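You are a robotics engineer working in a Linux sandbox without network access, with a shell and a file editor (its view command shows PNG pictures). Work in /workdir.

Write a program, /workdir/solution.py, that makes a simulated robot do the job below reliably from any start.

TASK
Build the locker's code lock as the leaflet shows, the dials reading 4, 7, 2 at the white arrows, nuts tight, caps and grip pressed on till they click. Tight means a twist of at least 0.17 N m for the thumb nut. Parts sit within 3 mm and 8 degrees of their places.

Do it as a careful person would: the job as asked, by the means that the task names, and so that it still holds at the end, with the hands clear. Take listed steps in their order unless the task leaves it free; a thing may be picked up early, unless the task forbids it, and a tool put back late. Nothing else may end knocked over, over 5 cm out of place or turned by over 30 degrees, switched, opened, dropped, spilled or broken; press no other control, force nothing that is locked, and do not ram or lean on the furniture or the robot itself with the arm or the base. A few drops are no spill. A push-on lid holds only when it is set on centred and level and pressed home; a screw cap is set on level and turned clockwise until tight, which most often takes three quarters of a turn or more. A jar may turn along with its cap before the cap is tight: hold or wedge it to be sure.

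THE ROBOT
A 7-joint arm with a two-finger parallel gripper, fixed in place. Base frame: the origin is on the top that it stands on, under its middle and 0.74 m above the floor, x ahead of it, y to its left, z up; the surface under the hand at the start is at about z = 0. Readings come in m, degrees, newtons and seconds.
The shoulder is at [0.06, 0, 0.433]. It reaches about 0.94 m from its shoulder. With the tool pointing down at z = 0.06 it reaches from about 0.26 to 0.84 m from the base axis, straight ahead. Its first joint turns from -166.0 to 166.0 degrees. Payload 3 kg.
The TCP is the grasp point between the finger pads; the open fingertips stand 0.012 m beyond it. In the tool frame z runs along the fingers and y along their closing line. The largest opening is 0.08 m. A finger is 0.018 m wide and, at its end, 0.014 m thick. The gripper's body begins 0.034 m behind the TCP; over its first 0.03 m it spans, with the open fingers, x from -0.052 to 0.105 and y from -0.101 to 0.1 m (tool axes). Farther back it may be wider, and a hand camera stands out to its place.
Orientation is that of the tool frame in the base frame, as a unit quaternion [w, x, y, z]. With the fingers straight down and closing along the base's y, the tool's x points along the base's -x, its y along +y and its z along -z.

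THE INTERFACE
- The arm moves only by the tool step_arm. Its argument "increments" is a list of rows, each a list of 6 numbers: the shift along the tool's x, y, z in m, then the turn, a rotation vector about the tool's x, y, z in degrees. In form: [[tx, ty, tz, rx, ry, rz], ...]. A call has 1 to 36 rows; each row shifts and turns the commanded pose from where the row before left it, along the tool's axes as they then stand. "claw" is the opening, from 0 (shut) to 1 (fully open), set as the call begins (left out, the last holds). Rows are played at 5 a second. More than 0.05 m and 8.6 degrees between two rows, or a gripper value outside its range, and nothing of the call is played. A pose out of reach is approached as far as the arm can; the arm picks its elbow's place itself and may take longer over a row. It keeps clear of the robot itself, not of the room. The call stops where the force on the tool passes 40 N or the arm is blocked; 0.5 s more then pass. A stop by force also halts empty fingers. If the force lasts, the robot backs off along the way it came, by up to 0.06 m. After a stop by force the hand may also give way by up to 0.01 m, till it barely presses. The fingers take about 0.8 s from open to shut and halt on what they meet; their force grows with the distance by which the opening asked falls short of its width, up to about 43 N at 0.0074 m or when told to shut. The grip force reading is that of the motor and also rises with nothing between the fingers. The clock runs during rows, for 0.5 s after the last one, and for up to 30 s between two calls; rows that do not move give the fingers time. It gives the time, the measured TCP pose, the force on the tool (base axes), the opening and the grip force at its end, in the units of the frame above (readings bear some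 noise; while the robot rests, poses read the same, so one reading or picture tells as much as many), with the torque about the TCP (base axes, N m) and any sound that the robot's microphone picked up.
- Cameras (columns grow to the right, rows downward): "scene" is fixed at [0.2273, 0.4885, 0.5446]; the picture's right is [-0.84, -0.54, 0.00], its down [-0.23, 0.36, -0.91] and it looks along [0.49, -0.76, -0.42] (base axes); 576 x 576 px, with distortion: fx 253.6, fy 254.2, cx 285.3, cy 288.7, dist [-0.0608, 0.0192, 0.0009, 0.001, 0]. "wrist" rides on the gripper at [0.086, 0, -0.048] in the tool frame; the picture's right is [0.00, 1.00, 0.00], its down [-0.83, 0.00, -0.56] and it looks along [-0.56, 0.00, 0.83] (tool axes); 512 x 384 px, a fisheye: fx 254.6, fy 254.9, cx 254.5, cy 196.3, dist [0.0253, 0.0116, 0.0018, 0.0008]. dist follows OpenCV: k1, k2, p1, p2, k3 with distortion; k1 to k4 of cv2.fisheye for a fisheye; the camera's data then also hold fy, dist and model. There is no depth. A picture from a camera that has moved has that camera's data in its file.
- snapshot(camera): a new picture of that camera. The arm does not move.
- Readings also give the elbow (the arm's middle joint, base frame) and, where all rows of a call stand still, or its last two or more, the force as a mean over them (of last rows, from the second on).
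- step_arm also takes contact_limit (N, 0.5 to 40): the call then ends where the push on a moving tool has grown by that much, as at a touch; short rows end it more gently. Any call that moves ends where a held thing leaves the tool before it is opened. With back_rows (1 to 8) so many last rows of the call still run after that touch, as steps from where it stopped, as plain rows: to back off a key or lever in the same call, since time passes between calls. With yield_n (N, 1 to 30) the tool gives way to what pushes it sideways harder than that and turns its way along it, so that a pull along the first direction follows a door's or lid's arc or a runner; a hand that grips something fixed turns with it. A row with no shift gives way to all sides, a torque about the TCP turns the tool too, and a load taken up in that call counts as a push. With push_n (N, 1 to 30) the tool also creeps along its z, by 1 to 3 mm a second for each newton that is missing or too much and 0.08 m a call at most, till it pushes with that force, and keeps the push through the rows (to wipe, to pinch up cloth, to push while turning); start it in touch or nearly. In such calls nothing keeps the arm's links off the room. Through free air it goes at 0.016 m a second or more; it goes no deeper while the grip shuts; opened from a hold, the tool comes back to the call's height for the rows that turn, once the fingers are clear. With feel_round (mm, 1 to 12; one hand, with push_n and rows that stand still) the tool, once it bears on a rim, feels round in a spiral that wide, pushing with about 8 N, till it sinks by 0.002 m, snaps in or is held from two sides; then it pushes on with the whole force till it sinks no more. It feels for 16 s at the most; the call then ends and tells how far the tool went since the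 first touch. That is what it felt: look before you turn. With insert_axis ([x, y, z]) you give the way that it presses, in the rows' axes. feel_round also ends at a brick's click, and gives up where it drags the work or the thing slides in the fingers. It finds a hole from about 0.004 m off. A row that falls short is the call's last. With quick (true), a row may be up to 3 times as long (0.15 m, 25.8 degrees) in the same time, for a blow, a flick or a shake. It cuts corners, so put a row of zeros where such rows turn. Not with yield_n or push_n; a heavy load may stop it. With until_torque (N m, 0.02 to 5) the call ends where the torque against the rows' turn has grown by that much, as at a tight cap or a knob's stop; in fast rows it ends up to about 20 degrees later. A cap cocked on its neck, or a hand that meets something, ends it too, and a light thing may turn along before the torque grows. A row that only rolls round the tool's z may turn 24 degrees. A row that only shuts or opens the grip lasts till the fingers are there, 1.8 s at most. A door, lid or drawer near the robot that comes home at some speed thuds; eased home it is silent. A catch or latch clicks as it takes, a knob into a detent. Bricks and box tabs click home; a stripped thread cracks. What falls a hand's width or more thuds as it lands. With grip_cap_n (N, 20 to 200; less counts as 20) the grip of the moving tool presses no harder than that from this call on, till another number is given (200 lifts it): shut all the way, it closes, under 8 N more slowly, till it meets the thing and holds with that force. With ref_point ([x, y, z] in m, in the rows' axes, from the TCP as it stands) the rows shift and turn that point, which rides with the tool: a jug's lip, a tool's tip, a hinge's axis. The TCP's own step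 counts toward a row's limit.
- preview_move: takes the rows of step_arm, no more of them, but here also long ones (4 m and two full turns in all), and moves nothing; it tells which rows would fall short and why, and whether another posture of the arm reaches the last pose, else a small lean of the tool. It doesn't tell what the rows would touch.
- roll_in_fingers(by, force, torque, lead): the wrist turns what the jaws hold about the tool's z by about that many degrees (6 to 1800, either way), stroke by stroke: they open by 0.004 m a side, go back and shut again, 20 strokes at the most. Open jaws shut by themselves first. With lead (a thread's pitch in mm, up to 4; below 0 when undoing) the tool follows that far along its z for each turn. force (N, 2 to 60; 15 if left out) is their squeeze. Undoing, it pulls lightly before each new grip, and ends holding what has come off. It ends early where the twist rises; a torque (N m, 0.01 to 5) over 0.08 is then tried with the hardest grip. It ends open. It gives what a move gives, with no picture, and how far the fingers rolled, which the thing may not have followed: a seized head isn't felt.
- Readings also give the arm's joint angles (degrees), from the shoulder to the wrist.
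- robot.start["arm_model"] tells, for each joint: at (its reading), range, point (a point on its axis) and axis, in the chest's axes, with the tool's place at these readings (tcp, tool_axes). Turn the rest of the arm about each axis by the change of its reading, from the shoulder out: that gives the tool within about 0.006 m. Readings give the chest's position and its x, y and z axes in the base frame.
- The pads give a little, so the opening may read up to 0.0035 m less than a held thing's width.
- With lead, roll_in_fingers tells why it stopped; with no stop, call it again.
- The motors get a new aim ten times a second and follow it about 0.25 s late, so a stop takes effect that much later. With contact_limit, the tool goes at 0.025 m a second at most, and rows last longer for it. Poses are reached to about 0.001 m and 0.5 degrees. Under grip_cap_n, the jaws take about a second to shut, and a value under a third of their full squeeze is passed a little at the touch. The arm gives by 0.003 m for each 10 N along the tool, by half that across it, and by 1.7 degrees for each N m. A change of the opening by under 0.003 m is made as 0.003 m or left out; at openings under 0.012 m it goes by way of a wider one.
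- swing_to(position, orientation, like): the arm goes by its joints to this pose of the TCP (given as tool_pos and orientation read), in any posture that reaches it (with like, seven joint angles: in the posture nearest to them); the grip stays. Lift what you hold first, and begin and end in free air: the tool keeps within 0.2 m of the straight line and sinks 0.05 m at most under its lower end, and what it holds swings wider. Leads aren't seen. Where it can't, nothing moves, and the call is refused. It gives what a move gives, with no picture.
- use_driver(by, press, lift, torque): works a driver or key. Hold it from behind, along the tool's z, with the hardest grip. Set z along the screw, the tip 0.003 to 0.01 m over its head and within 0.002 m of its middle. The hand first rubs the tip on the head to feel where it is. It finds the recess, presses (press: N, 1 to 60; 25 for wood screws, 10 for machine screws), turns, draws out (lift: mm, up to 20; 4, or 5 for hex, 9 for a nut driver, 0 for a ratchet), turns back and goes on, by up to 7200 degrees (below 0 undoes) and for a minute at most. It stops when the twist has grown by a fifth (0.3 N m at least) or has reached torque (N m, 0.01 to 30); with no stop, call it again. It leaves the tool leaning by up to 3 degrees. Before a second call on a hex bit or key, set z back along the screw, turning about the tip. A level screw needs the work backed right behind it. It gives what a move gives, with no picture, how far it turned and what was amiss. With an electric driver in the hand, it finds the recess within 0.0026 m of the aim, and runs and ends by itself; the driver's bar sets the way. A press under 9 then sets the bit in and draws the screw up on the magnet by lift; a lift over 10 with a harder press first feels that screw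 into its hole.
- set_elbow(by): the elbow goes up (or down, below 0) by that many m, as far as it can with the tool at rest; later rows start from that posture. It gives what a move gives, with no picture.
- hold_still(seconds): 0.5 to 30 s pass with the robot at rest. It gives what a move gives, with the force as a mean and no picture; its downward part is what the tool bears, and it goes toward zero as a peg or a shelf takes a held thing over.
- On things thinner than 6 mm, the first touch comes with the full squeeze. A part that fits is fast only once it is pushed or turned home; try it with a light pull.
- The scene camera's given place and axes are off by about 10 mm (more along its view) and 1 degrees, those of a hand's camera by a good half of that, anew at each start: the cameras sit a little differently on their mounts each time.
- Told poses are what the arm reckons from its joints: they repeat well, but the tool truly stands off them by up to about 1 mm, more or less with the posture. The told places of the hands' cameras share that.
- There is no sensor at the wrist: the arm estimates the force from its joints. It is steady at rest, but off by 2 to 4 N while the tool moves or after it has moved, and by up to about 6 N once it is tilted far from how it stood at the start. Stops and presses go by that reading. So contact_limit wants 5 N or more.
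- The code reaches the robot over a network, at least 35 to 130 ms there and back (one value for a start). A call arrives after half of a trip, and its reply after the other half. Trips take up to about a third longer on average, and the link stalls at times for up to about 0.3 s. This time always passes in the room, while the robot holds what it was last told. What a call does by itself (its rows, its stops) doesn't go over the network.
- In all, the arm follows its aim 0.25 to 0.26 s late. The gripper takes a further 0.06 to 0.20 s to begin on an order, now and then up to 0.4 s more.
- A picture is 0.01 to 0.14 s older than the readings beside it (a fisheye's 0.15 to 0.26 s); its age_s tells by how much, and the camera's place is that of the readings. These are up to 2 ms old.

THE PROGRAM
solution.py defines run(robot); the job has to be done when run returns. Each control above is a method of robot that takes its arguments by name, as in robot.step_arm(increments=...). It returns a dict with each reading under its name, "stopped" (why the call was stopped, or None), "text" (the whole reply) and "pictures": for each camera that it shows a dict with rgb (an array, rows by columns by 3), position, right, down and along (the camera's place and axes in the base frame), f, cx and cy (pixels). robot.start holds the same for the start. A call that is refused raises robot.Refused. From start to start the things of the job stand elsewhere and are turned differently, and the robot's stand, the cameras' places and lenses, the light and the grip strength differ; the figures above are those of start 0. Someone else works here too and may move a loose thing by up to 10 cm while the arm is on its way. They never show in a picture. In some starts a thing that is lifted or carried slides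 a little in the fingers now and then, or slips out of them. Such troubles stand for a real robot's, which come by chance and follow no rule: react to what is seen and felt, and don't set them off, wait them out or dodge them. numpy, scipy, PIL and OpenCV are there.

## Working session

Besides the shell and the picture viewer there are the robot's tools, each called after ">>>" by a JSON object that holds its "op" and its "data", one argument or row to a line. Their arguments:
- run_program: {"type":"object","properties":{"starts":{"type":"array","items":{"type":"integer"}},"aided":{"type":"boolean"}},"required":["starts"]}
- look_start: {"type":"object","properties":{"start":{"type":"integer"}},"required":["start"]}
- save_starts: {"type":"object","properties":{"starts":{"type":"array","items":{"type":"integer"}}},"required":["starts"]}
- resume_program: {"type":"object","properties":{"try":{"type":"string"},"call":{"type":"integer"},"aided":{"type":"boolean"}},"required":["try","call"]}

Start 0 reads:
time: 0.0
tool_pos: [0.4769, -0.1762, 0.2602]
orientation: [0.0, 0.0, 1.0, 0.0]
wrist_force: [0.0, 0.0, 0.0]
torque: [0.0, 0.0, 0.0]
opening: 0.0801
gripper_force: 0.1
joint angles: [-22.5, 1.2, -0.4, 146.4, 0.0, 32.5, -23.0]
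elbow: [0.1421, -0.0349, 0.747]
chest position: [-0.0001, 0.0001, 0.433]
chest axes: [[1.0, -0.0002, 0.0], [0.0002, 1.0, 0.0], [0.0, 0.0, 1.0]]
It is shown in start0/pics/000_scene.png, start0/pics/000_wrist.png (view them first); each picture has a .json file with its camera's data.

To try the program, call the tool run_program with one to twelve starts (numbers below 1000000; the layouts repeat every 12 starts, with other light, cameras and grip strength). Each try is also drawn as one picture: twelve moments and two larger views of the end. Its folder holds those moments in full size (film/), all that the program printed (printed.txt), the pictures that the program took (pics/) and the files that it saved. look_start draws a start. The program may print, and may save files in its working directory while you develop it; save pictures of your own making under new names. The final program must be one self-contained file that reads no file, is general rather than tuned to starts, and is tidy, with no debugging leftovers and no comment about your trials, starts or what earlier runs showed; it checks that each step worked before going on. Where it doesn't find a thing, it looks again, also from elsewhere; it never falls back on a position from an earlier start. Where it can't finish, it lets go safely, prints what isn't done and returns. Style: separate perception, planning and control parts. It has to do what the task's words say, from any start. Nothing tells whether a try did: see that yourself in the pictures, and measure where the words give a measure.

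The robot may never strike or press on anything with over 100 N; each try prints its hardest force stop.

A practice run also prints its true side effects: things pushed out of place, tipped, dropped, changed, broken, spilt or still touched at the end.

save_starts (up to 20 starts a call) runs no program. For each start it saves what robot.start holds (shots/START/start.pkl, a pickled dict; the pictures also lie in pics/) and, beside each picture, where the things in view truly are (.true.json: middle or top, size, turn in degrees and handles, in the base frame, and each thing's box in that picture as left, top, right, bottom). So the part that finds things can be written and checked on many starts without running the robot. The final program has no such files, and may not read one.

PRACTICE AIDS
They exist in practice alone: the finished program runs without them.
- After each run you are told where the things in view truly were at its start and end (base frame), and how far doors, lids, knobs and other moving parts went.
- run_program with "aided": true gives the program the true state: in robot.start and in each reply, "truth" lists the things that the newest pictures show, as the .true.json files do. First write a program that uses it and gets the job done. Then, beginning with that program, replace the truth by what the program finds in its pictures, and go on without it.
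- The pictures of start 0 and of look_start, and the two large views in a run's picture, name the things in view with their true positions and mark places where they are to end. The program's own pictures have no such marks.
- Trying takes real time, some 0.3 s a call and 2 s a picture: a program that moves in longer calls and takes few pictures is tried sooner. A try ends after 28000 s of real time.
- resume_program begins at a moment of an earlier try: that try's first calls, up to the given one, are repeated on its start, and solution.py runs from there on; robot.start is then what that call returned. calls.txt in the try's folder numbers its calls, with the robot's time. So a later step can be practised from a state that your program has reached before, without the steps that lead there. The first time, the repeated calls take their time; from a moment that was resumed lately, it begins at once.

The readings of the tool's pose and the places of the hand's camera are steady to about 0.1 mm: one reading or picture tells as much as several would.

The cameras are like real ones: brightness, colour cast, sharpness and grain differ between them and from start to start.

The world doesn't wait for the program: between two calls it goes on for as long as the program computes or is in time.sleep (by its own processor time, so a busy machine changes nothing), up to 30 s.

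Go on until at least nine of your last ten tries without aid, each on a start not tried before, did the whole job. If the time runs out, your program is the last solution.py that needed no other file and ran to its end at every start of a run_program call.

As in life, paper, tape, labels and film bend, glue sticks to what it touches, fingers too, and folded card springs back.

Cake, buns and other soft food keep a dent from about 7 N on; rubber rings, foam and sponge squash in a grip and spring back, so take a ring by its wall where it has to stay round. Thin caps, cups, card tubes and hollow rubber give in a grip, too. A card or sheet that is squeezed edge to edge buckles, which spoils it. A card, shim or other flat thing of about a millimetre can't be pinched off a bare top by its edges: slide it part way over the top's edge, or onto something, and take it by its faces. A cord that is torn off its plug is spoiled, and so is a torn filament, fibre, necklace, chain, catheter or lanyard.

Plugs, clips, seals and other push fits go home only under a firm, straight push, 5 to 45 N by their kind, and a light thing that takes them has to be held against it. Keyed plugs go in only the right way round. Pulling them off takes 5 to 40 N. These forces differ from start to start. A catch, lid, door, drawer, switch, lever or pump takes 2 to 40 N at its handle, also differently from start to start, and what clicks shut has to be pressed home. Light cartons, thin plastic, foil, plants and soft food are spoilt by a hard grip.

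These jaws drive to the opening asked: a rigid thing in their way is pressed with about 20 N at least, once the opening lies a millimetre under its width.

```bash
cd /workdir; ls -laR . | head -50; cat start0/pics/*.json; nproc; free -g; python3 -c "import cv2, scipy, numpy, sys; print(cv2.__version__, scipy.__version__, numpy.__version__, sys.version)"
```

```text
.:
total 16
drwxr-xr-x  4 agent agent 4096 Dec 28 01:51 .
drwxr-xr-x 22 root  root  4096 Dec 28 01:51 ..
drwxr-xr-x  2 agent agent 4096 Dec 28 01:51 pics
drwxr-xr-x  3 agent agent 4096 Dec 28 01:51 start0

./pics:
total 8
drwxr-xr-x 2 agent agent 4096 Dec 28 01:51 .
drwxr-xr-x 4 agent agent 4096 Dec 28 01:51 ..

./start0:
total 12
drwxr-xr-x 3 agent agent 4096 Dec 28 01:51 .
drwxr-xr-x 4 agent agent 4096 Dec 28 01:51 ..
drwxr-xr-x 2 agent agent 4096 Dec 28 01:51 pics

./start0/pics:
total 748
drwxr-xr-x 2 agent agent   4096 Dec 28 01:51 .
drwxr-xr-x 3 agent agent   4096 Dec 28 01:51 ..
-rw-r--r-- 1 agent agent    273 Jan  1  1970 000_scene.json
-rw-r--r-- 1 agent agent 420049 Jan  1  1970 000_scene.png
-rw-r--r-- 1 agent agent    269 Jan  1  1970 000_wrist.json
-rw-r--r-- 1 agent agent 326098 Jan  1  1970 000_wrist.png
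{"position": [0.2273, 0.4885, 0.5446], "right": [-0.8436, -0.537, 0.0], "down": [-0.2277, 0.3577, -0.9057], "along": [0.4864, -0.764, -0.424], "f": 253.6, "cx": 285.3, "cy": 288.7, "fy": 254.2, "dist": [-0.0608, 0.0192, 0.0009, 0.001, 0], "model": "radial", "age_s": 0.078}{"position": [0.3917, -0.1763, 0.3074], "right": [0.0005, 1.0, -0.0007], "down": [0.8263, -0.0, 0.5631], "along": [0.5631, -0.0009, -0.8263], "f": 254.6, "cx": 254.5, "cy": 196.3, "fy": 254.9, "dist": [0.0253, 0.0116, 0.0018, 0.0008], "model": "fisheye", "age_s": 0.19}2
               total        used        free      shared  buff/cache   available
Mem:               3           0           3           0           0           3
Swap:              0           0           0
4.12.0 1.16.1 2.3.5 3.13.15 (main, Aug  5 2026, 12:25:43) [GCC 15.3.0]
```

View /workdir/start0/pics/000_scene.png

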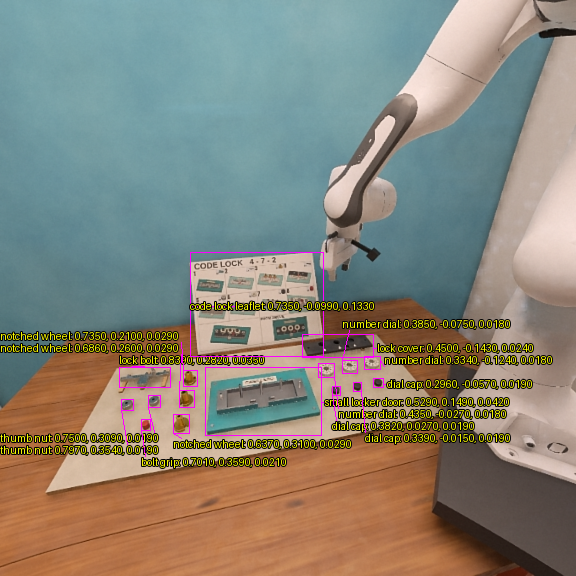

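View /workdir/start0/pics/000_wrist.png

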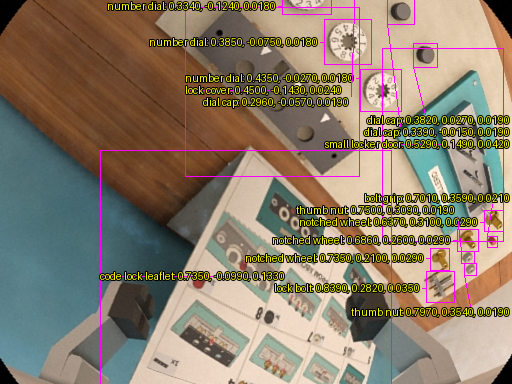

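>>> {"op": "save_starts", "data": {
  "starts": [0,1,2,3,4,5,6,7,8,9,10,11]
}}

```text
shots/0: start.pkl, pics/000_scene.true.json, pics/000_wrist.true.json
shots/1: start.pkl, pics/000_scene.true.json, pics/000_wrist.true.json
shots/2: start.pkl, pics/000_scene.true.json, pics/000_wrist.true.json
shots/3: start.pkl, pics/000_scene.true.json, pics/000_wrist.true.json
shots/4: start.pkl, pics/000_scene.true.json, pics/000_wrist.true.json
shots/5: start.pkl, pics/000_scene.true.json, pics/000_wrist.true.json
shots/6: start.pkl, pics/000_scene.true.json, pics/000_wrist.true.json
shots/7: start.pkl, pics/000_scene.true.json, pics/000_wrist.true.json
shots/8: start.pkl, pics/000_scene.true.json, pics/000_wrist.true.json
shots/9: start.pkl, pics/000_scene.true.json, pics/000_wrist.true.json
shots/10: start.pkl, pics/000_scene.true.json, pics/000_wrist.true.json
shots/11: start.pkl, pics/000_scene.true.json, pics/000_wrist.true.json
```

>>> {"op": "look_start", "data": {
  "start": 1
}}

```text
time: 0.0
tool_pos: [0.4406, -0.1948, 0.2956]
orientation: [0.0, 0.0, 1.0, 0.0]
wrist_force: [0.0, 0.0, 0.0]
torque: [0.0, 0.0, 0.0]
opening: 0.08
gripper_force: 0.1
joint angles: [-27.0, -7.6, -0.1, 150.0, 0.0, 37.5, -27.1]
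elbow: [0.096, -0.0181, 0.757]
chest position: [0.0, -0.0001, 0.4331]
chest axes: [[1.0, 0.0, 0.0], [0.0, 1.0, 0.0], [0.0, 0.0, 1.0]]
pictures: runs/002_start1/pics/000_scene.png, runs/002_start1/pics/000_wrist.png
```

```bash
cd /workdir; ls -R shots/0 runs; cat shots/0/pics/000_scene.true.json; echo; python3 -c "
import pickle
d=pickle.load(open('shots/0/start.pkl','rb'))
for k,v in d.items():
    if k=='pictures':
        for c,p in v.items():
            print(c,{a:(b if a!='rgb' else b.shape) for a,b in p.items()})
    else: print(k,v)
"
```

```text
runs:
002_start1

runs/002_start1:
pics

runs/002_start1/pics:
000_scene.json
000_scene.png
000_wrist.json
000_wrist.png

shots/0:
pics
start.pkl

shots/0/pics:
000_scene.json
000_scene.png
000_scene.true.json
000_wrist.json
000_wrist.png
000_wrist.true.json
{"time_s": 0.0, "things": [{"name": "small locker door", "centre": [0.529, 0.149, 0.042], "size": [0.26, 0.15, 0.06], "yaw": -136.0, "tilt": 0, "foot_top_z": [0.012, 0.072], "box": [205, 367, 321, 435]}, {"name": "lock bolt", "centre": [0.839, 0.282, 0.035], "size": [0.132, 0.048, 0.033], "yaw": -136.0, "tilt": 0, "foot_top_z": [0.018, 0.051], "box": [119, 367, 170, 387]}, {"name": "lock cover", "centre": [0.45, -0.143, 0.024], "size": [0.216, 0.058, 0.008], "yaw": -136.0, "tilt": 0, "foot_top_z": [0.02, 0.028], "box": [302, 334, 373, 357]}, {"name": "notched wheel", "centre": [0.637, 0.31, 0.029], "size": [0.034, 0.033, 0.033], "yaw": -86.0, "tilt": 0, "foot_top_z": [0.012, 0.045], "box": [173, 414, 189, 433]}, {"name": "number dial", "centre": [0.435, -0.027, 0.018], "size": [0.042, 0.04, 0.012], "yaw": -116.0, "tilt": 0, "foot_top_z": [0.012, 0.024], "box": [318, 363, 334, 377]}, {"name": "notched wheel", "centre": [0.686, 0.26, 0.029], "size": [0.034, 0.033, 0.033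], "yaw": -171.0, "tilt": 0, "foot_top_z": [0.012, 0.045], "box": [179, 390, 194, 407]}, {"name": "number dial", "centre": [0.385, -0.075, 0.018], "size": [0.042, 0.04, 0.012], "yaw": 144.0, "tilt": 0, "foot_top_z": [0.012, 0.024], "box": [342, 360, 357, 373]}, {"name": "notched wheel", "centre": [0.735, 0.21, 0.029], "size": [0.034, 0.033, 0.033], "yaw": -36.0, "tilt": 0, "foot_top_z": [0.012, 0.045], "box": [183, 370, 197, 386]}, {"name": "number dial", "centre": [0.334, -0.124, 0.018], "size": [0.042, 0.04, 0.012], "yaw": -6.0, "tilt": 0, "foot_top_z": [0.012, 0.024], "box": [364, 356, 380, 369]}, {"name": "dial cap", "centre": [0.382, 0.027, 0.019], "size": [0.021, 0.021, 0.013], "yaw": -136.0, "tilt": 0, "foot_top_z": [0.012, 0.025], "box": [332, 386, 340, 395]}, {"name": "dial cap", "centre": [0.339, -0.015, 0.019], "size": [0.021, 0.021, 0.013], "yaw": -136.0, "tilt": 0, "foot_top_z": [0.012, 0.025], "box": [353, 382, 361, 391]}, {"name": "dial cap", "centre": [0.296, -0.057, 0.019], "size": [0.021, 0.021, 0.013], "yaw": -136.0, "tilt": 0, "foot_top_z": [0.012, 0.025], "box": [373, 378, 383, 387]}, {"name": "thumb nut", "centre": [0.75, 0.309, 0.019], "size": [0.024, 0.023, 0.013], "yaw": -136.0, "tilt": 0, "foot_top_z": [0.012, 0.025], "box": [148, 395, 160, 407]}, {"name": "thumb nut", "centre": [0.797, 0.354, 0.019], "size": [0.024, 0.023, 0.013], "yaw": -136.0, "tilt": 0, "foot_top_z": [0.012, 0.025], "box": [121, 399, 133, 410]}, {"name": "bolt grip", "centre": [0.701, 0.359, 0.021], "size": [0.016, 0.016, 0.018], "yaw": -136.0, "tilt": 0, "foot_top_z": [0.012, 0.03], "box": [141, 419, 150, 430]}, {"name": "code lock leaflet", "centre": [0.735, -0.099, 0.133], "size": [0.42, 0.193, 0.265], "yaw": -135.0, "tilt": 0, "foot_top_z": [0.0, 0.265], "box": [190, 252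, 323, 356]}]}
stopped None
text time: 0.0
tool_pos: [0.4769, -0.1762, 0.2602]
orientation: [0.0, 0.0, 1.0, 0.0]
wrist_force: [0.0, 0.0, 0.0]
torque: [0.0, 0.0, 0.0]
opening: 0.0801
gripper_force: 0.1
joint angles: [-22.5, 1.2, -0.4, 146.4, 0.0, 32.5, -23.0]
elbow: [0.1421, -0.0349, 0.747]
chest position: [-0.0001, 0.0001, 0.433]
chest axes: [[1.0, -0.0002, 0.0], [0.0002, 1.0, 0.0], [0.0, 0.0, 1.0]]
time 0.0
tool_pos [0.4769, -0.1762, 0.2602]
orientation [0.0, 0.0, 1.0, 0.0]
wrist_force [0.0, 0.0, 0.0]
torque [0.0, 0.0, 0.0]
opening 0.0801
gripper_force 0.1
joint angles [-22.5, 1.2, -0.4, 146.4, 0.0, 32.5, -23.0]
elbow [0.1421, -0.0349, 0.747]
chest position [-0.0001, 0.0001, 0.433]
chest axes [[1.0, -0.0002, 0.0], [0.0002, 1.0, 0.0], [0.0, 0.0, 1.0]]
scene {'position': array([0.2273, 0.4885, 0.5446]), 'right': array([-0.8436, -0.537 ,  0.    ]), 'down': array([-0.2277,  0.3577, -0.9057]), 'along': array([ 0.4864, -0.764 , -0.424 ]), 'f': 253.6, 'cx': 285.3, 'cy': 288.7, 'fy': 254.2, 'dist': array([-0.0608,  0.0192,  0.0009,  0.001 ,  0.    ]), 'model': 'radial', 'age_s': 0.078, 'rgb': (576, 576, 3)}
wrist {'position': array([ 0.3917, -0.1763,  0.3074]), 'right': array([ 5.e-04,  1.e+00, -7.e-04]), 'down': array([ 0.8263, -0.    ,  0.5631]), 'along': array([ 0.5631, -0.0009, -0.8263]), 'f': 254.6, 'cx': 254.5, 'cy': 196.3, 'fy': 254.9, 'dist': array([0.0253, 0.0116, 0.0018, 0.0008]), 'model': 'fisheye', 'age_s': 0.19, 'rgb': (384, 512, 3)}
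arm_model {'at': [-22.48, 1.23, -0.43, 146.36, 0.04, 32.46, -22.97], 'range': [[-164.0, 164.0], [-99.0, 99.0], [-164.0, 164.0], [6.0, 174.0], [-164.0, 164.0], [-33.0, 179.0], [-209.0, 119.0]], 'point': [[0.06, 0.0, 0.0], [0.06, 0.0, 0.0], [0.0663, -0.0026, 0.316], [0.1422, -0.0347, 0.3142], [0.396, -0.142, 0.0342], [0.396, -0.142, 0.0342], [0.4769, -0.1762, -0.0728]], 'axis': [[0.0, 0.0, 1.0], [0.3824, 0.924, 0.0], [0.0198, -0.0082, 0.9998], [0.3893, 0.9211, -0.0002], [0.4937, -0.2088, -0.8442], [0.3898, 0.9209, 0.0002], [-0.0007, 0.0005, -1.0]], 'slides': [False, False, False, False, False, False, False], 'tcp': [0.4769, -0.1762, -0.1728], 'tool_axes': [[-1.0, -0.0006, 0.0007], [-0.0006, 1.0, 0.0005], [-0.0007, 0.0005, -1.0]]}
```

View /workdir/runs/002_start1/pics/000_scene.png

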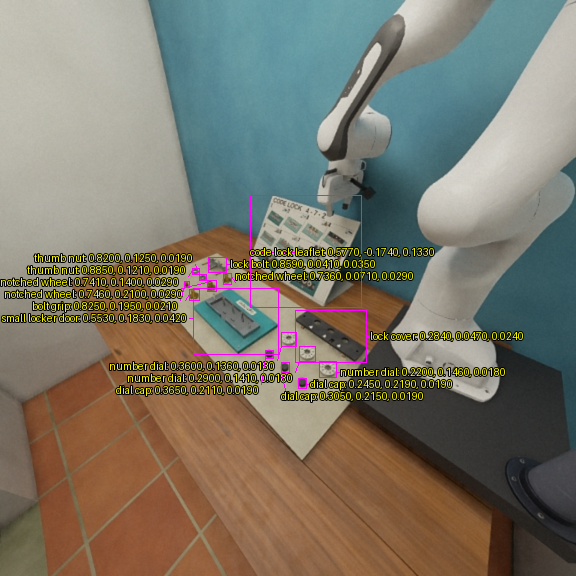

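```bash
cd /workdir; cat > /tmp/a.py <<'E'
import json,numpy as np,pickle
for s in range(12):
    t=json.load(open(f'shots/{s}/pics/000_scene.true.json'))['things']
    d=pickle.load(open(f'shots/{s}/start.pkl','rb'))
    door=[x for x in t if x['name']=='small locker door'][0]
    c=np.array(door['centre']);a=np.radians(door['yaw'])
    R=np.array([[np.cos(a),-np.sin(a)],[np.sin(a),np.cos(a)]])
    print('start',s,'door',door['centre'],door['yaw'],'tool',d['tool_pos'],'cam',d['pictures']['scene']['position'], 'base in door frame', np.round(R.T@(-c[:2]),3))
    for x in t:
        p=R.T@(np.array(x['centre'][:2])-c[:2])
        print('   %-18s %7.3f %7.3f %6.3f  yaw %6.0f  r=%.3f'%(x['name'],p[0],p[1],x['centre'][2],(x['yaw']-door['yaw']+180)%360-180,np.hypot(*x['centre'][:2])),x['size'])
E
python3 /tmp/a.py
python3 -c "
from PIL import Image
W=Image.new('RGB',(576*4,576*3))
for s in range(12):
    W.paste(Image.open(f'shots/{s}/pics/000_scene.png'),(s%4*576,s//4*576))
W.save('/tmp/all_scene.png')
W=Image.new('RGB',(512*4,384*3))
for s in range(12):
    W.paste(Image.open(f'shots/{s}/pics/000_wrist.png'),(s%4*512,s//4*384))
W.save('/tmp/all_wrist.png')
"
```

```text
start 0 door [0.529, 0.149, 0.042] -136.0 tool [0.4769, -0.1762, 0.2602] cam [0.2273 0.4885 0.5446] base in door frame [ 0.484 -0.26 ]
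   small locker door    0.000   0.000  0.042  yaw      0  r=0.550 [0.26, 0.15, 0.06]
   lock bolt           -0.315   0.120  0.035  yaw      0  r=0.885 [0.132, 0.048, 0.033]
   lock cover           0.260   0.155  0.024  yaw      0  r=0.472 [0.216, 0.058, 0.008]
   notched wheel       -0.190  -0.041  0.029  yaw     50  r=0.708 [0.034, 0.033, 0.033]
   number dial          0.190   0.061  0.018  yaw     20  r=0.436 [0.042, 0.04, 0.012]
   notched wheel       -0.190   0.029  0.029  yaw    -35  r=0.734 [0.034, 0.033, 0.033]
   number dial          0.259   0.061  0.018  yaw    -80  r=0.392 [0.042, 0.04, 0.012]
   notched wheel       -0.191   0.099  0.029  yaw    100  r=0.764 [0.034, 0.033, 0.033]
   number dial          0.330   0.061  0.018  yaw    130  r=0.356 [0.042, 0.04, 0.012]
   dial cap             0.190  -0.014  0.019  yaw      0  r=0.383 [0.021, 0.021, 0.013]
   dial cap             0.251  -0.014  0.019  yaw      0  r=0.339 [0.021, 0.021, 0.013]
   dial cap             0.311  -0.014  0.019  yaw      0  r=0.301 [0.021, 0.021, 0.013]
   thumb nut           -0.270   0.038  0.019  yaw      0  r=0.811 [0.024, 0.023, 0.013]
   thumb nut           -0.335   0.039  0.019  yaw      0  r=0.872 [0.024, 0.023, 0.013]
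   bolt grip           -0.270  -0.032  0.021  yaw      0  r=0.788 [0.016, 0.016, 0.018]
   code lock leaflet    0.024   0.321  0.133  yaw      1  r=0.742 [0.42, 0.193, 0.265]
start 1 door [0.553, 0.183, 0.042] 176.0 tool [0.4406, -0.1948, 0.2956] cam [0.058  0.4909 0.5419] base in door frame [0.539 0.221]
   small locker door    0.000   0.000  0.042  yaw      0  r=0.582 [0.26, 0.15, 0.06]
   lock bolt           -0.315   0.120  0.035  yaw      0  r=0.860 [0.132, 0.048, 0.033]
   lock cover           0.259   0.154  0.024  yaw      0  r=0.288 [0.216, 0.058, 0.008]
   notched wheel       -0.191  -0.040  0.029  yaw     50  r=0.775 [0.034, 0.033, 0.033]
   number dial          0.189   0.060  0.018  yaw     20  r=0.385 [0.042, 0.04, 0.012]
   notched wheel       -0.191   0.030  0.029  yaw    -35  r=0.754 [0.034, 0.033, 0.033]
   number dial          0.259   0.060  0.018  yaw    -80  r=0.322 [0.042, 0.04, 0.012]
   notched wheel       -0.190   0.099  0.029  yaw    100  r=0.739 [0.034, 0.033, 0.033]
   number dial          0.330   0.060  0.018  yaw    130  r=0.264 [0.042, 0.04, 0.012]
   dial cap             0.189  -0.015  0.019  yaw      0  r=0.422 [0.021, 0.021, 0.013]
   dial cap             0.250  -0.015  0.019  yaw      0  r=0.373 [0.021, 0.021, 0.013]
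   dial cap             0.310  -0.014  0.019  yaw      0  r=0.329 [0.021, 0.021, 0.013]
   thumb nut           -0.270   0.039  0.019  yaw      0  r=0.829 [0.024, 0.023, 0.013]
   thumb nut           -0.336   0.039  0.019  yaw      0  r=0.893 [0.024, 0.023, 0.013]
   bolt grip           -0.271  -0.031  0.021  yaw      0  r=0.848 [0.016, 0.016, 0.018]
   code lock leaflet   -0.049   0.354  0.133  yaw     -1  r=0.603 [0.42, 0.193, 0.265]
start 2 door [0.502, 0.111, 0.042] -135.0 tool [0.4874, 0.0585, 0.3532] cam [0.2285 0.4912 0.5421] base in door frame [ 0.433 -0.276]
   small locker door    0.000   0.000  0.042  yaw      0  r=0.514 [0.26, 0.15, 0.06]
   lock bolt           -0.316   0.120  0.035  yaw      0  r=0.848 [0.132, 0.048, 0.033]
   lock cover           0.259   0.156  0.024  yaw      0  r=0.466 [0.216, 0.058, 0.008]
   notched wheel       -0.190  -0.041  0.029  yaw     50  r=0.666 [0.034, 0.033, 0.033]
   number dial          0.190   0.061  0.018  yaw     20  r=0.416 [0.042, 0.04, 0.012]
   notched wheel       -0.190   0.029  0.029  yaw    -35  r=0.694 [0.034, 0.033, 0.033]
   number dial          0.260   0.062  0.018  yaw    -80  r=0.380 [0.042, 0.04, 0.012]
   notched wheel       -0.191   0.099  0.029  yaw    100  r=0.729 [0.034, 0.033, 0.033]
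   number dial          0.330   0.062  0.018  yaw    130  r=0.354 [0.042, 0.04, 0.012]
   dial cap             0.190  -0.014  0.019  yaw      0  r=0.358 [0.021, 0.021, 0.013]
   dial cap             0.250  -0.013  0.019  yaw      0  r=0.321 [0.021, 0.021, 0.013]
   dial cap             0.310  -0.013  0.019  yaw      0  r=0.290 [0.021, 0.021, 0.013]
   thumb nut           -0.270   0.038  0.019  yaw      0  r=0.771 [0.024, 0.023, 0.013]
   thumb nut           -0.335   0.038  0.019  yaw      0  r=0.831 [0.024, 0.023, 0.013]
   bolt grip           -0.270  -0.031  0.021  yaw      0  r=0.745 [0.016, 0.016, 0.018]
   cream work board    -0.000   0.030  0.010  yaw      0  r=0.531 [0.84, 0.33, 0.02]
start 3 door [0.573, 0.151, 0.042] 174.0 tool [0.5027, 0.2467, 0.2964] cam [0.4035 0.6384 0.542 ] base in door frame [0.554 0.21 ]
   small locker door    0.000   0.000  0.042  yaw      0  r=0.593 [0.26, 0.15, 0.06]
   lock bolt           -0.314   0.122  0.035  yaw      0  r=0.873 [0.132, 0.048, 0.033]
   lock cover           0.260   0.153  0.024  yaw      0  r=0.299 [0.216, 0.058, 0.008]
   notched wheel       -0.190  -0.040  0.029  yaw     50  r=0.785 [0.034, 0.033, 0.033]
   number dial          0.190   0.059  0.018  yaw     20  r=0.394 [0.042, 0.04, 0.012]
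   notched wheel       -0.189   0.030  0.029  yaw    -35  r=0.765 [0.034, 0.033, 0.033]
   number dial          0.260   0.059  0.018  yaw    -80  r=0.331 [0.042, 0.04, 0.012]
   notched wheel       -0.189   0.100  0.029  yaw    100  r=0.752 [0.034, 0.033, 0.033]
   number dial          0.331   0.059  0.018  yaw    130  r=0.270 [0.042, 0.04, 0.012]
   dial cap             0.190  -0.016  0.019  yaw      0  r=0.429 [0.021, 0.021, 0.013]
   dial cap             0.250  -0.016  0.019  yaw      0  r=0.379 [0.021, 0.021, 0.013]
   dial cap             0.310  -0.016  0.019  yaw      0  r=0.332 [0.021, 0.021, 0.013]
   thumb nut           -0.270   0.040  0.019  yaw      0  r=0.841 [0.024, 0.023, 0.013]
   thumb nut           -0.335   0.040  0.019  yaw      0  r=0.905 [0.024, 0.023, 0.013]
   bolt grip           -0.270  -0.029  0.021  yaw      0  r=0.859 [0.016, 0.016, 0.018]
   cream work board    -0.000   0.029  0.010  yaw      0  r=0.583 [0.84, 0.33, 0.02]
start 4 door [0.273, 0.441, 0.042] -91.0 tool [0.1646, 0.4406, 0.3258] cam [0.3971 0.4967 0.6965] base in door frame [ 0.446 -0.265]
   small locker door    0.000   0.000  0.042  yaw      0  r=0.519 [0.26, 0.15, 0.06]
   lock bolt           -0.316   0.121  0.035  yaw      0  r=0.854 [0.132, 0.048, 0.033]
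   lock cover           0.259   0.155  0.024  yaw      0  r=0.459 [0.216, 0.058, 0.008]
   notched wheel       -0.190  -0.040  0.029  yaw     50  r=0.675 [0.034, 0.033, 0.033]
   number dial          0.189   0.061  0.018  yaw     20  r=0.415 [0.042, 0.04, 0.012]
   notched wheel       -0.191   0.030  0.029  yaw    -35  r=0.701 [0.034, 0.033, 0.033]
   number dial          0.259   0.062  0.018  yaw    -80  r=0.376 [0.042, 0.04, 0.012]
   notched wheel       -0.191   0.100  0.029  yaw    100  r=0.734 [0.034, 0.033, 0.033]
   number dial          0.329   0.062  0.018  yaw    130  r=0.347 [0.042, 0.04, 0.012]
   dial cap             0.189  -0.014  0.019  yaw      0  r=0.359 [0.021, 0.021, 0.013]
   dial cap             0.249  -0.014  0.019  yaw      0  r=0.319 [0.021, 0.021, 0.013]
   dial cap             0.309  -0.014  0.019  yaw      0  r=0.286 [0.021, 0.021, 0.013]
   thumb nut           -0.271   0.039  0.019  yaw      0  r=0.778 [0.024, 0.023, 0.013]
   thumb nut           -0.336   0.039  0.019  yaw      0  r=0.839 [0.024, 0.023, 0.013]
   bolt grip           -0.271  -0.031  0.021  yaw      0  r=0.754 [0.016, 0.016, 0.018]
   cream work board    -0.001   0.030  0.010  yaw      0  r=0.535 [0.84, 0.33, 0.02]
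start 5 door [0.273, 0.451, 0.042] -90.0 tool [0.3251, 0.3597, 0.2936] cam [0.0548 0.6422 0.5389] base in door frame [ 0.451 -0.273]
   small locker door    0.000   0.000  0.042  yaw      0  r=0.527 [0.26, 0.15, 0.06]
   lock bolt           -0.315   0.122  0.035  yaw      0  r=0.862 [0.132, 0.048, 0.033]
   lock cover           0.260   0.154  0.024  yaw      0  r=0.468 [0.216, 0.058, 0.008]
   notched wheel       -0.190  -0.039  0.029  yaw     50  r=0.682 [0.034, 0.033, 0.033]
   number dial          0.190   0.060  0.018  yaw     20  r=0.423 [0.042, 0.04, 0.012]
   notched wheel       -0.190   0.031  0.029  yaw    -35  r=0.709 [0.034, 0.033, 0.033]
   number dial          0.260   0.060  0.018  yaw    -80  r=0.384 [0.042, 0.04, 0.012]
   notched wheel       -0.190   0.100  0.029  yaw    100  r=0.742 [0.034, 0.033, 0.033]
   number dial          0.330   0.060  0.018  yaw    130  r=0.354 [0.042, 0.04, 0.012]
   dial cap             0.190  -0.015  0.019  yaw      0  r=0.367 [0.021, 0.021, 0.013]
   dial cap             0.250  -0.015  0.019  yaw      0  r=0.327 [0.021, 0.021, 0.013]
   dial cap             0.310  -0.015  0.019  yaw      0  r=0.294 [0.021, 0.021, 0.013]
   thumb nut           -0.270   0.041  0.019  yaw      0  r=0.786 [0.024, 0.023, 0.013]
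   thumb nut           -0.335   0.041  0.019  yaw      0  r=0.846 [0.024, 0.023, 0.013]
   bolt grip           -0.270  -0.029  0.021  yaw      0  r=0.761 [0.016, 0.016, 0.018]
   cream work board     0.000   0.030  0.010  yaw      0  r=0.543 [0.84, 0.33, 0.02]
start 6 door [0.373, -0.269, 0.042] -178.0 tool [0.3209, -0.2482, 0.3502] cam [0.4024 0.4885 0.5415] base in door frame [ 0.363 -0.282]
   small locker door    0.000   0.000  0.042  yaw      0  r=0.460 [0.26, 0.15, 0.06]
   lock bolt           -0.315   0.120  0.035  yaw      0  r=0.789 [0.132, 0.048, 0.033]
   lock cover           0.260   0.155  0.024  yaw      0  r=0.449 [0.216, 0.058, 0.008]
   notched wheel       -0.190  -0.040  0.029  yaw     50  r=0.603 [0.034, 0.033, 0.033]
   number dial          0.190   0.060  0.018  yaw     20  r=0.384 [0.042, 0.04, 0.012]
   notched wheel       -0.190   0.030  0.029  yaw    -35  r=0.635 [0.034, 0.033, 0.033]
   number dial          0.260   0.061  0.018  yaw    -80  r=0.358 [0.042, 0.04, 0.012]
   notched wheel       -0.191   0.100  0.029  yaw    100  r=0.673 [0.034, 0.033, 0.033]
   number dial          0.330   0.062  0.018  yaw    130  r=0.345 [0.042, 0.04, 0.012]
   dial cap             0.191  -0.015  0.019  yaw      0  r=0.318 [0.021, 0.021, 0.013]
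   dial cap             0.251  -0.014  0.019  yaw      0  r=0.291 [0.021, 0.021, 0.013]
   dial cap             0.311  -0.014  0.019  yaw      0  r=0.273 [0.021, 0.021, 0.013]
   thumb nut           -0.270   0.039  0.019  yaw      0  r=0.710 [0.024, 0.023, 0.013]
   thumb nut           -0.335   0.039  0.019  yaw      0  r=0.768 [0.024, 0.023, 0.013]
   bolt grip           -0.269  -0.031  0.021  yaw      0  r=0.681 [0.016, 0.016, 0.018]
   cream work board     0.000   0.030  0.010  yaw      0  r=0.479 [0.84, 0.33, 0.02]
start 7 door [0.552, 0.143, 0.042] -3.0 tool [0.3699, 0.2939, 0.2673] cam [ 0.4033 -0.4861  0.7063] base in door frame [-0.544 -0.172]
   small locker door    0.000   0.000  0.042  yaw      0  r=0.570 [0.26, 0.15, 0.06]
   lock bolt           -0.316   0.120  0.035  yaw      0  r=0.370 [0.132, 0.048, 0.033]
   lock cover           0.259   0.156  0.024  yaw      0  r=0.867 [0.216, 0.058, 0.008]
   notched wheel       -0.190  -0.041  0.029  yaw     50  r=0.377 [0.034, 0.033, 0.033]
   number dial          0.190   0.061  0.018  yaw     20  r=0.770 [0.042, 0.04, 0.012]
   notched wheel       -0.190   0.029  0.029  yaw    -35  r=0.407 [0.034, 0.033, 0.033]
   number dial          0.260   0.062  0.018  yaw    -80  r=0.837 [0.042, 0.04, 0.012]
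   notched wheel       -0.190   0.099  0.029  yaw    100  r=0.445 [0.034, 0.033, 0.033]
   number dial          0.330   0.062  0.018  yaw    130  r=0.905 [0.042, 0.04, 0.012]
   dial cap             0.190  -0.014  0.019  yaw      0  r=0.750 [0.021, 0.021, 0.013]
   dial cap             0.250  -0.014  0.019  yaw      0  r=0.809 [0.021, 0.021, 0.013]
   dial cap             0.310  -0.013  0.019  yaw      0  r=0.869 [0.021, 0.021, 0.013]
   thumb nut           -0.270   0.039  0.019  yaw      0  r=0.345 [0.024, 0.023, 0.013]
   thumb nut           -0.335   0.038  0.019  yaw      0  r=0.296 [0.024, 0.023, 0.013]
   bolt grip           -0.270  -0.031  0.021  yaw      0  r=0.308 [0.016, 0.016, 0.018]
   cream work board     0.000   0.030  0.010  yaw      0  r=0.580 [0.84, 0.33, 0.02]
start 8 door [0.559, 0.154, 0.042] -177.0 tool [0.3798, -0.1879, 0.2552] cam [0.0583 0.4898 0.5436] base in door frame [0.566 0.125]
   small locker door    0.000   0.000  0.042  yaw      0  r=0.580 [0.26, 0.15, 0.06]
   lock bolt           -0.315   0.120  0.035  yaw      0  r=0.881 [0.132, 0.048, 0.033]
   lock cover           0.260   0.157  0.024  yaw      0  r=0.308 [0.216, 0.058, 0.008]
   notched wheel       -0.189  -0.040  0.029  yaw     50  r=0.773 [0.034, 0.033, 0.033]
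   number dial          0.191   0.062  0.018  yaw     20  r=0.381 [0.042, 0.04, 0.012]
   notched wheel       -0.190   0.030  0.029  yaw    -35  r=0.762 [0.034, 0.033, 0.033]
   number dial          0.260   0.062  0.018  yaw    -80  r=0.313 [0.042, 0.04, 0.012]
   notched wheel       -0.190   0.099  0.029  yaw    100  r=0.757 [0.034, 0.033, 0.033]
   number dial          0.330   0.063  0.018  yaw    130  r=0.244 [0.042, 0.04, 0.012]
   dial cap             0.191  -0.013  0.019  yaw      0  r=0.400 [0.021, 0.021, 0.013]
   dial cap             0.251  -0.013  0.019  yaw      0  r=0.344 [0.021, 0.021, 0.013]
   dial cap             0.311  -0.012  0.019  yaw      0  r=0.290 [0.021, 0.021, 0.013]
   thumb nut           -0.269   0.039  0.019  yaw      0  r=0.840 [0.024, 0.023, 0.013]
   thumb nut           -0.334   0.039  0.019  yaw      0  r=0.905 [0.024, 0.023, 0.013]
   bolt grip           -0.269  -0.031  0.021  yaw      0  r=0.850 [0.016, 0.016, 0.018]
   code lock leaflet    0.031   0.366  0.133  yaw     -2  r=0.587 [0.42, 0.193, 0.265]
start 9 door [0.271, 0.411, 0.042] -90.0 tool [-0.0335, 0.4091, 0.2789] cam [0.0522 0.6441 0.6972] base in door frame [ 0.411 -0.271]
   small locker door    0.000   0.000  0.042  yaw      0  r=0.492 [0.26, 0.15, 0.06]
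   lock bolt           -0.314   0.122  0.035  yaw      0  r=0.825 [0.132, 0.048, 0.033]
   lock cover           0.261   0.153  0.024  yaw      0  r=0.450 [0.216, 0.058, 0.008]
   notched wheel       -0.190  -0.039  0.029  yaw     50  r=0.644 [0.034, 0.033, 0.033]
   number dial          0.191   0.060  0.018  yaw     20  r=0.397 [0.042, 0.04, 0.012]
   notched wheel       -0.189   0.031  0.029  yaw    -35  r=0.672 [0.034, 0.033, 0.033]
   number dial          0.261   0.059  0.018  yaw    -80  r=0.362 [0.042, 0.04, 0.012]
   notched wheel       -0.190   0.101  0.029  yaw    100  r=0.707 [0.034, 0.033, 0.033]
   number dial          0.331   0.059  0.018  yaw    130  r=0.340 [0.042, 0.04, 0.012]
   dial cap             0.190  -0.015  0.019  yaw      0  r=0.338 [0.021, 0.021, 0.013]
   dial cap             0.250  -0.016  0.019  yaw      0  r=0.302 [0.021, 0.021, 0.013]
   dial cap             0.310  -0.016  0.019  yaw      0  r=0.274 [0.021, 0.021, 0.013]
   thumb nut           -0.270   0.041  0.019  yaw      0  r=0.749 [0.024, 0.023, 0.013]
   thumb nut           -0.335   0.041  0.019  yaw      0  r=0.809 [0.024, 0.023, 0.013]
   bolt grip           -0.270  -0.029  0.021  yaw      0  r=0.723 [0.016, 0.016, 0.018]
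   cream work board     0.000   0.030  0.010  yaw      0  r=0.509 [0.84, 0.33, 0.02]
start 10 door [0.459, 0.072, 0.042] -134.0 tool [0.3829, -0.2155, 0.2631] cam [0.2214 0.492  0.6983] base in door frame [ 0.371 -0.28 ]
   small locker door    0.000   0.000  0.042  yaw      0  r=0.465 [0.26, 0.15, 0.06]
   lock bolt           -0.314   0.122  0.035  yaw      0  r=0.794 [0.132, 0.048, 0.033]
   lock cover           0.261   0.152  0.024  yaw      0  r=0.446 [0.216, 0.058, 0.008]
   notched wheel       -0.190  -0.039  0.029  yaw     50  r=0.610 [0.034, 0.033, 0.033]
   number dial          0.191   0.059  0.018  yaw     20  r=0.384 [0.042, 0.04, 0.012]
   notched wheel       -0.190   0.031  0.029  yaw    -35  r=0.641 [0.034, 0.033, 0.033]
   number dial          0.261   0.058  0.018  yaw    -80  r=0.356 [0.042, 0.04, 0.012]
   notched wheel       -0.190   0.100  0.029  yaw    100  r=0.677 [0.034, 0.033, 0.033]
   number dial          0.331   0.058  0.018  yaw    130  r=0.340 [0.042, 0.04, 0.012]
   dial cap             0.190  -0.017  0.019  yaw      0  r=0.319 [0.021, 0.021, 0.013]
   dial cap             0.250  -0.017  0.019  yaw      0  r=0.289 [0.021, 0.021, 0.013]
   dial cap             0.310  -0.017  0.019  yaw      0  r=0.270 [0.021, 0.021, 0.013]
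   thumb nut           -0.270   0.041  0.019  yaw      0  r=0.717 [0.024, 0.023, 0.013]
   thumb nut           -0.335   0.041  0.019  yaw      0  r=0.775 [0.024, 0.023, 0.013]
   bolt grip           -0.270  -0.029  0.021  yaw      0  r=0.688 [0.016, 0.016, 0.018]
   cream work board     0.001   0.030  0.010  yaw      0  r=0.483 [0.84, 0.33, 0.02]
start 11 door [0.26, 0.42, 0.042] -90.0 tool [0.1127, 0.367, 0.3567] cam [0.3943 0.497  0.6973] base in door frame [ 0.42 -0.26]
   small locker door    0.000   0.000  0.042  yaw      0  r=0.494 [0.26, 0.15, 0.06]
   lock bolt           -0.315   0.121  0.035  yaw      0  r=0.828 [0.132, 0.048, 0.033]
   lock cover           0.260   0.154  0.024  yaw      0  r=0.444 [0.216, 0.058, 0.008]
   notched wheel       -0.190  -0.040  0.029  yaw     50  r=0.648 [0.034, 0.033, 0.033]
   number dial          0.190   0.060  0.018  yaw     20  r=0.394 [0.042, 0.04, 0.012]
   notched wheel       -0.189   0.030  0.029  yaw    -35  r=0.675 [0.034, 0.033, 0.033]
   number dial          0.260   0.060  0.018  yaw    -80  r=0.358 [0.042, 0.04, 0.012]
   notched wheel       -0.190   0.100  0.029  yaw    100  r=0.708 [0.034, 0.033, 0.033]
   number dial          0.330   0.060  0.018  yaw    130  r=0.332 [0.042, 0.04, 0.012]
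   dial cap             0.190  -0.015  0.019  yaw      0  r=0.336 [0.021, 0.021, 0.013]
   dial cap             0.250  -0.015  0.019  yaw      0  r=0.298 [0.021, 0.021, 0.013]
   dial cap             0.310  -0.015  0.019  yaw      0  r=0.269 [0.021, 0.021, 0.013]
   thumb nut           -0.270   0.040  0.019  yaw      0  r=0.752 [0.024, 0.023, 0.013]
   thumb nut           -0.335   0.040  0.019  yaw      0  r=0.812 [0.024, 0.023, 0.013]
   bolt grip           -0.270  -0.030  0.021  yaw      0  r=0.727 [0.016, 0.016, 0.018]
   cream work board     0.000   0.030  0.010  yaw      0  r=0.510 [0.84, 0.33, 0.02]
```

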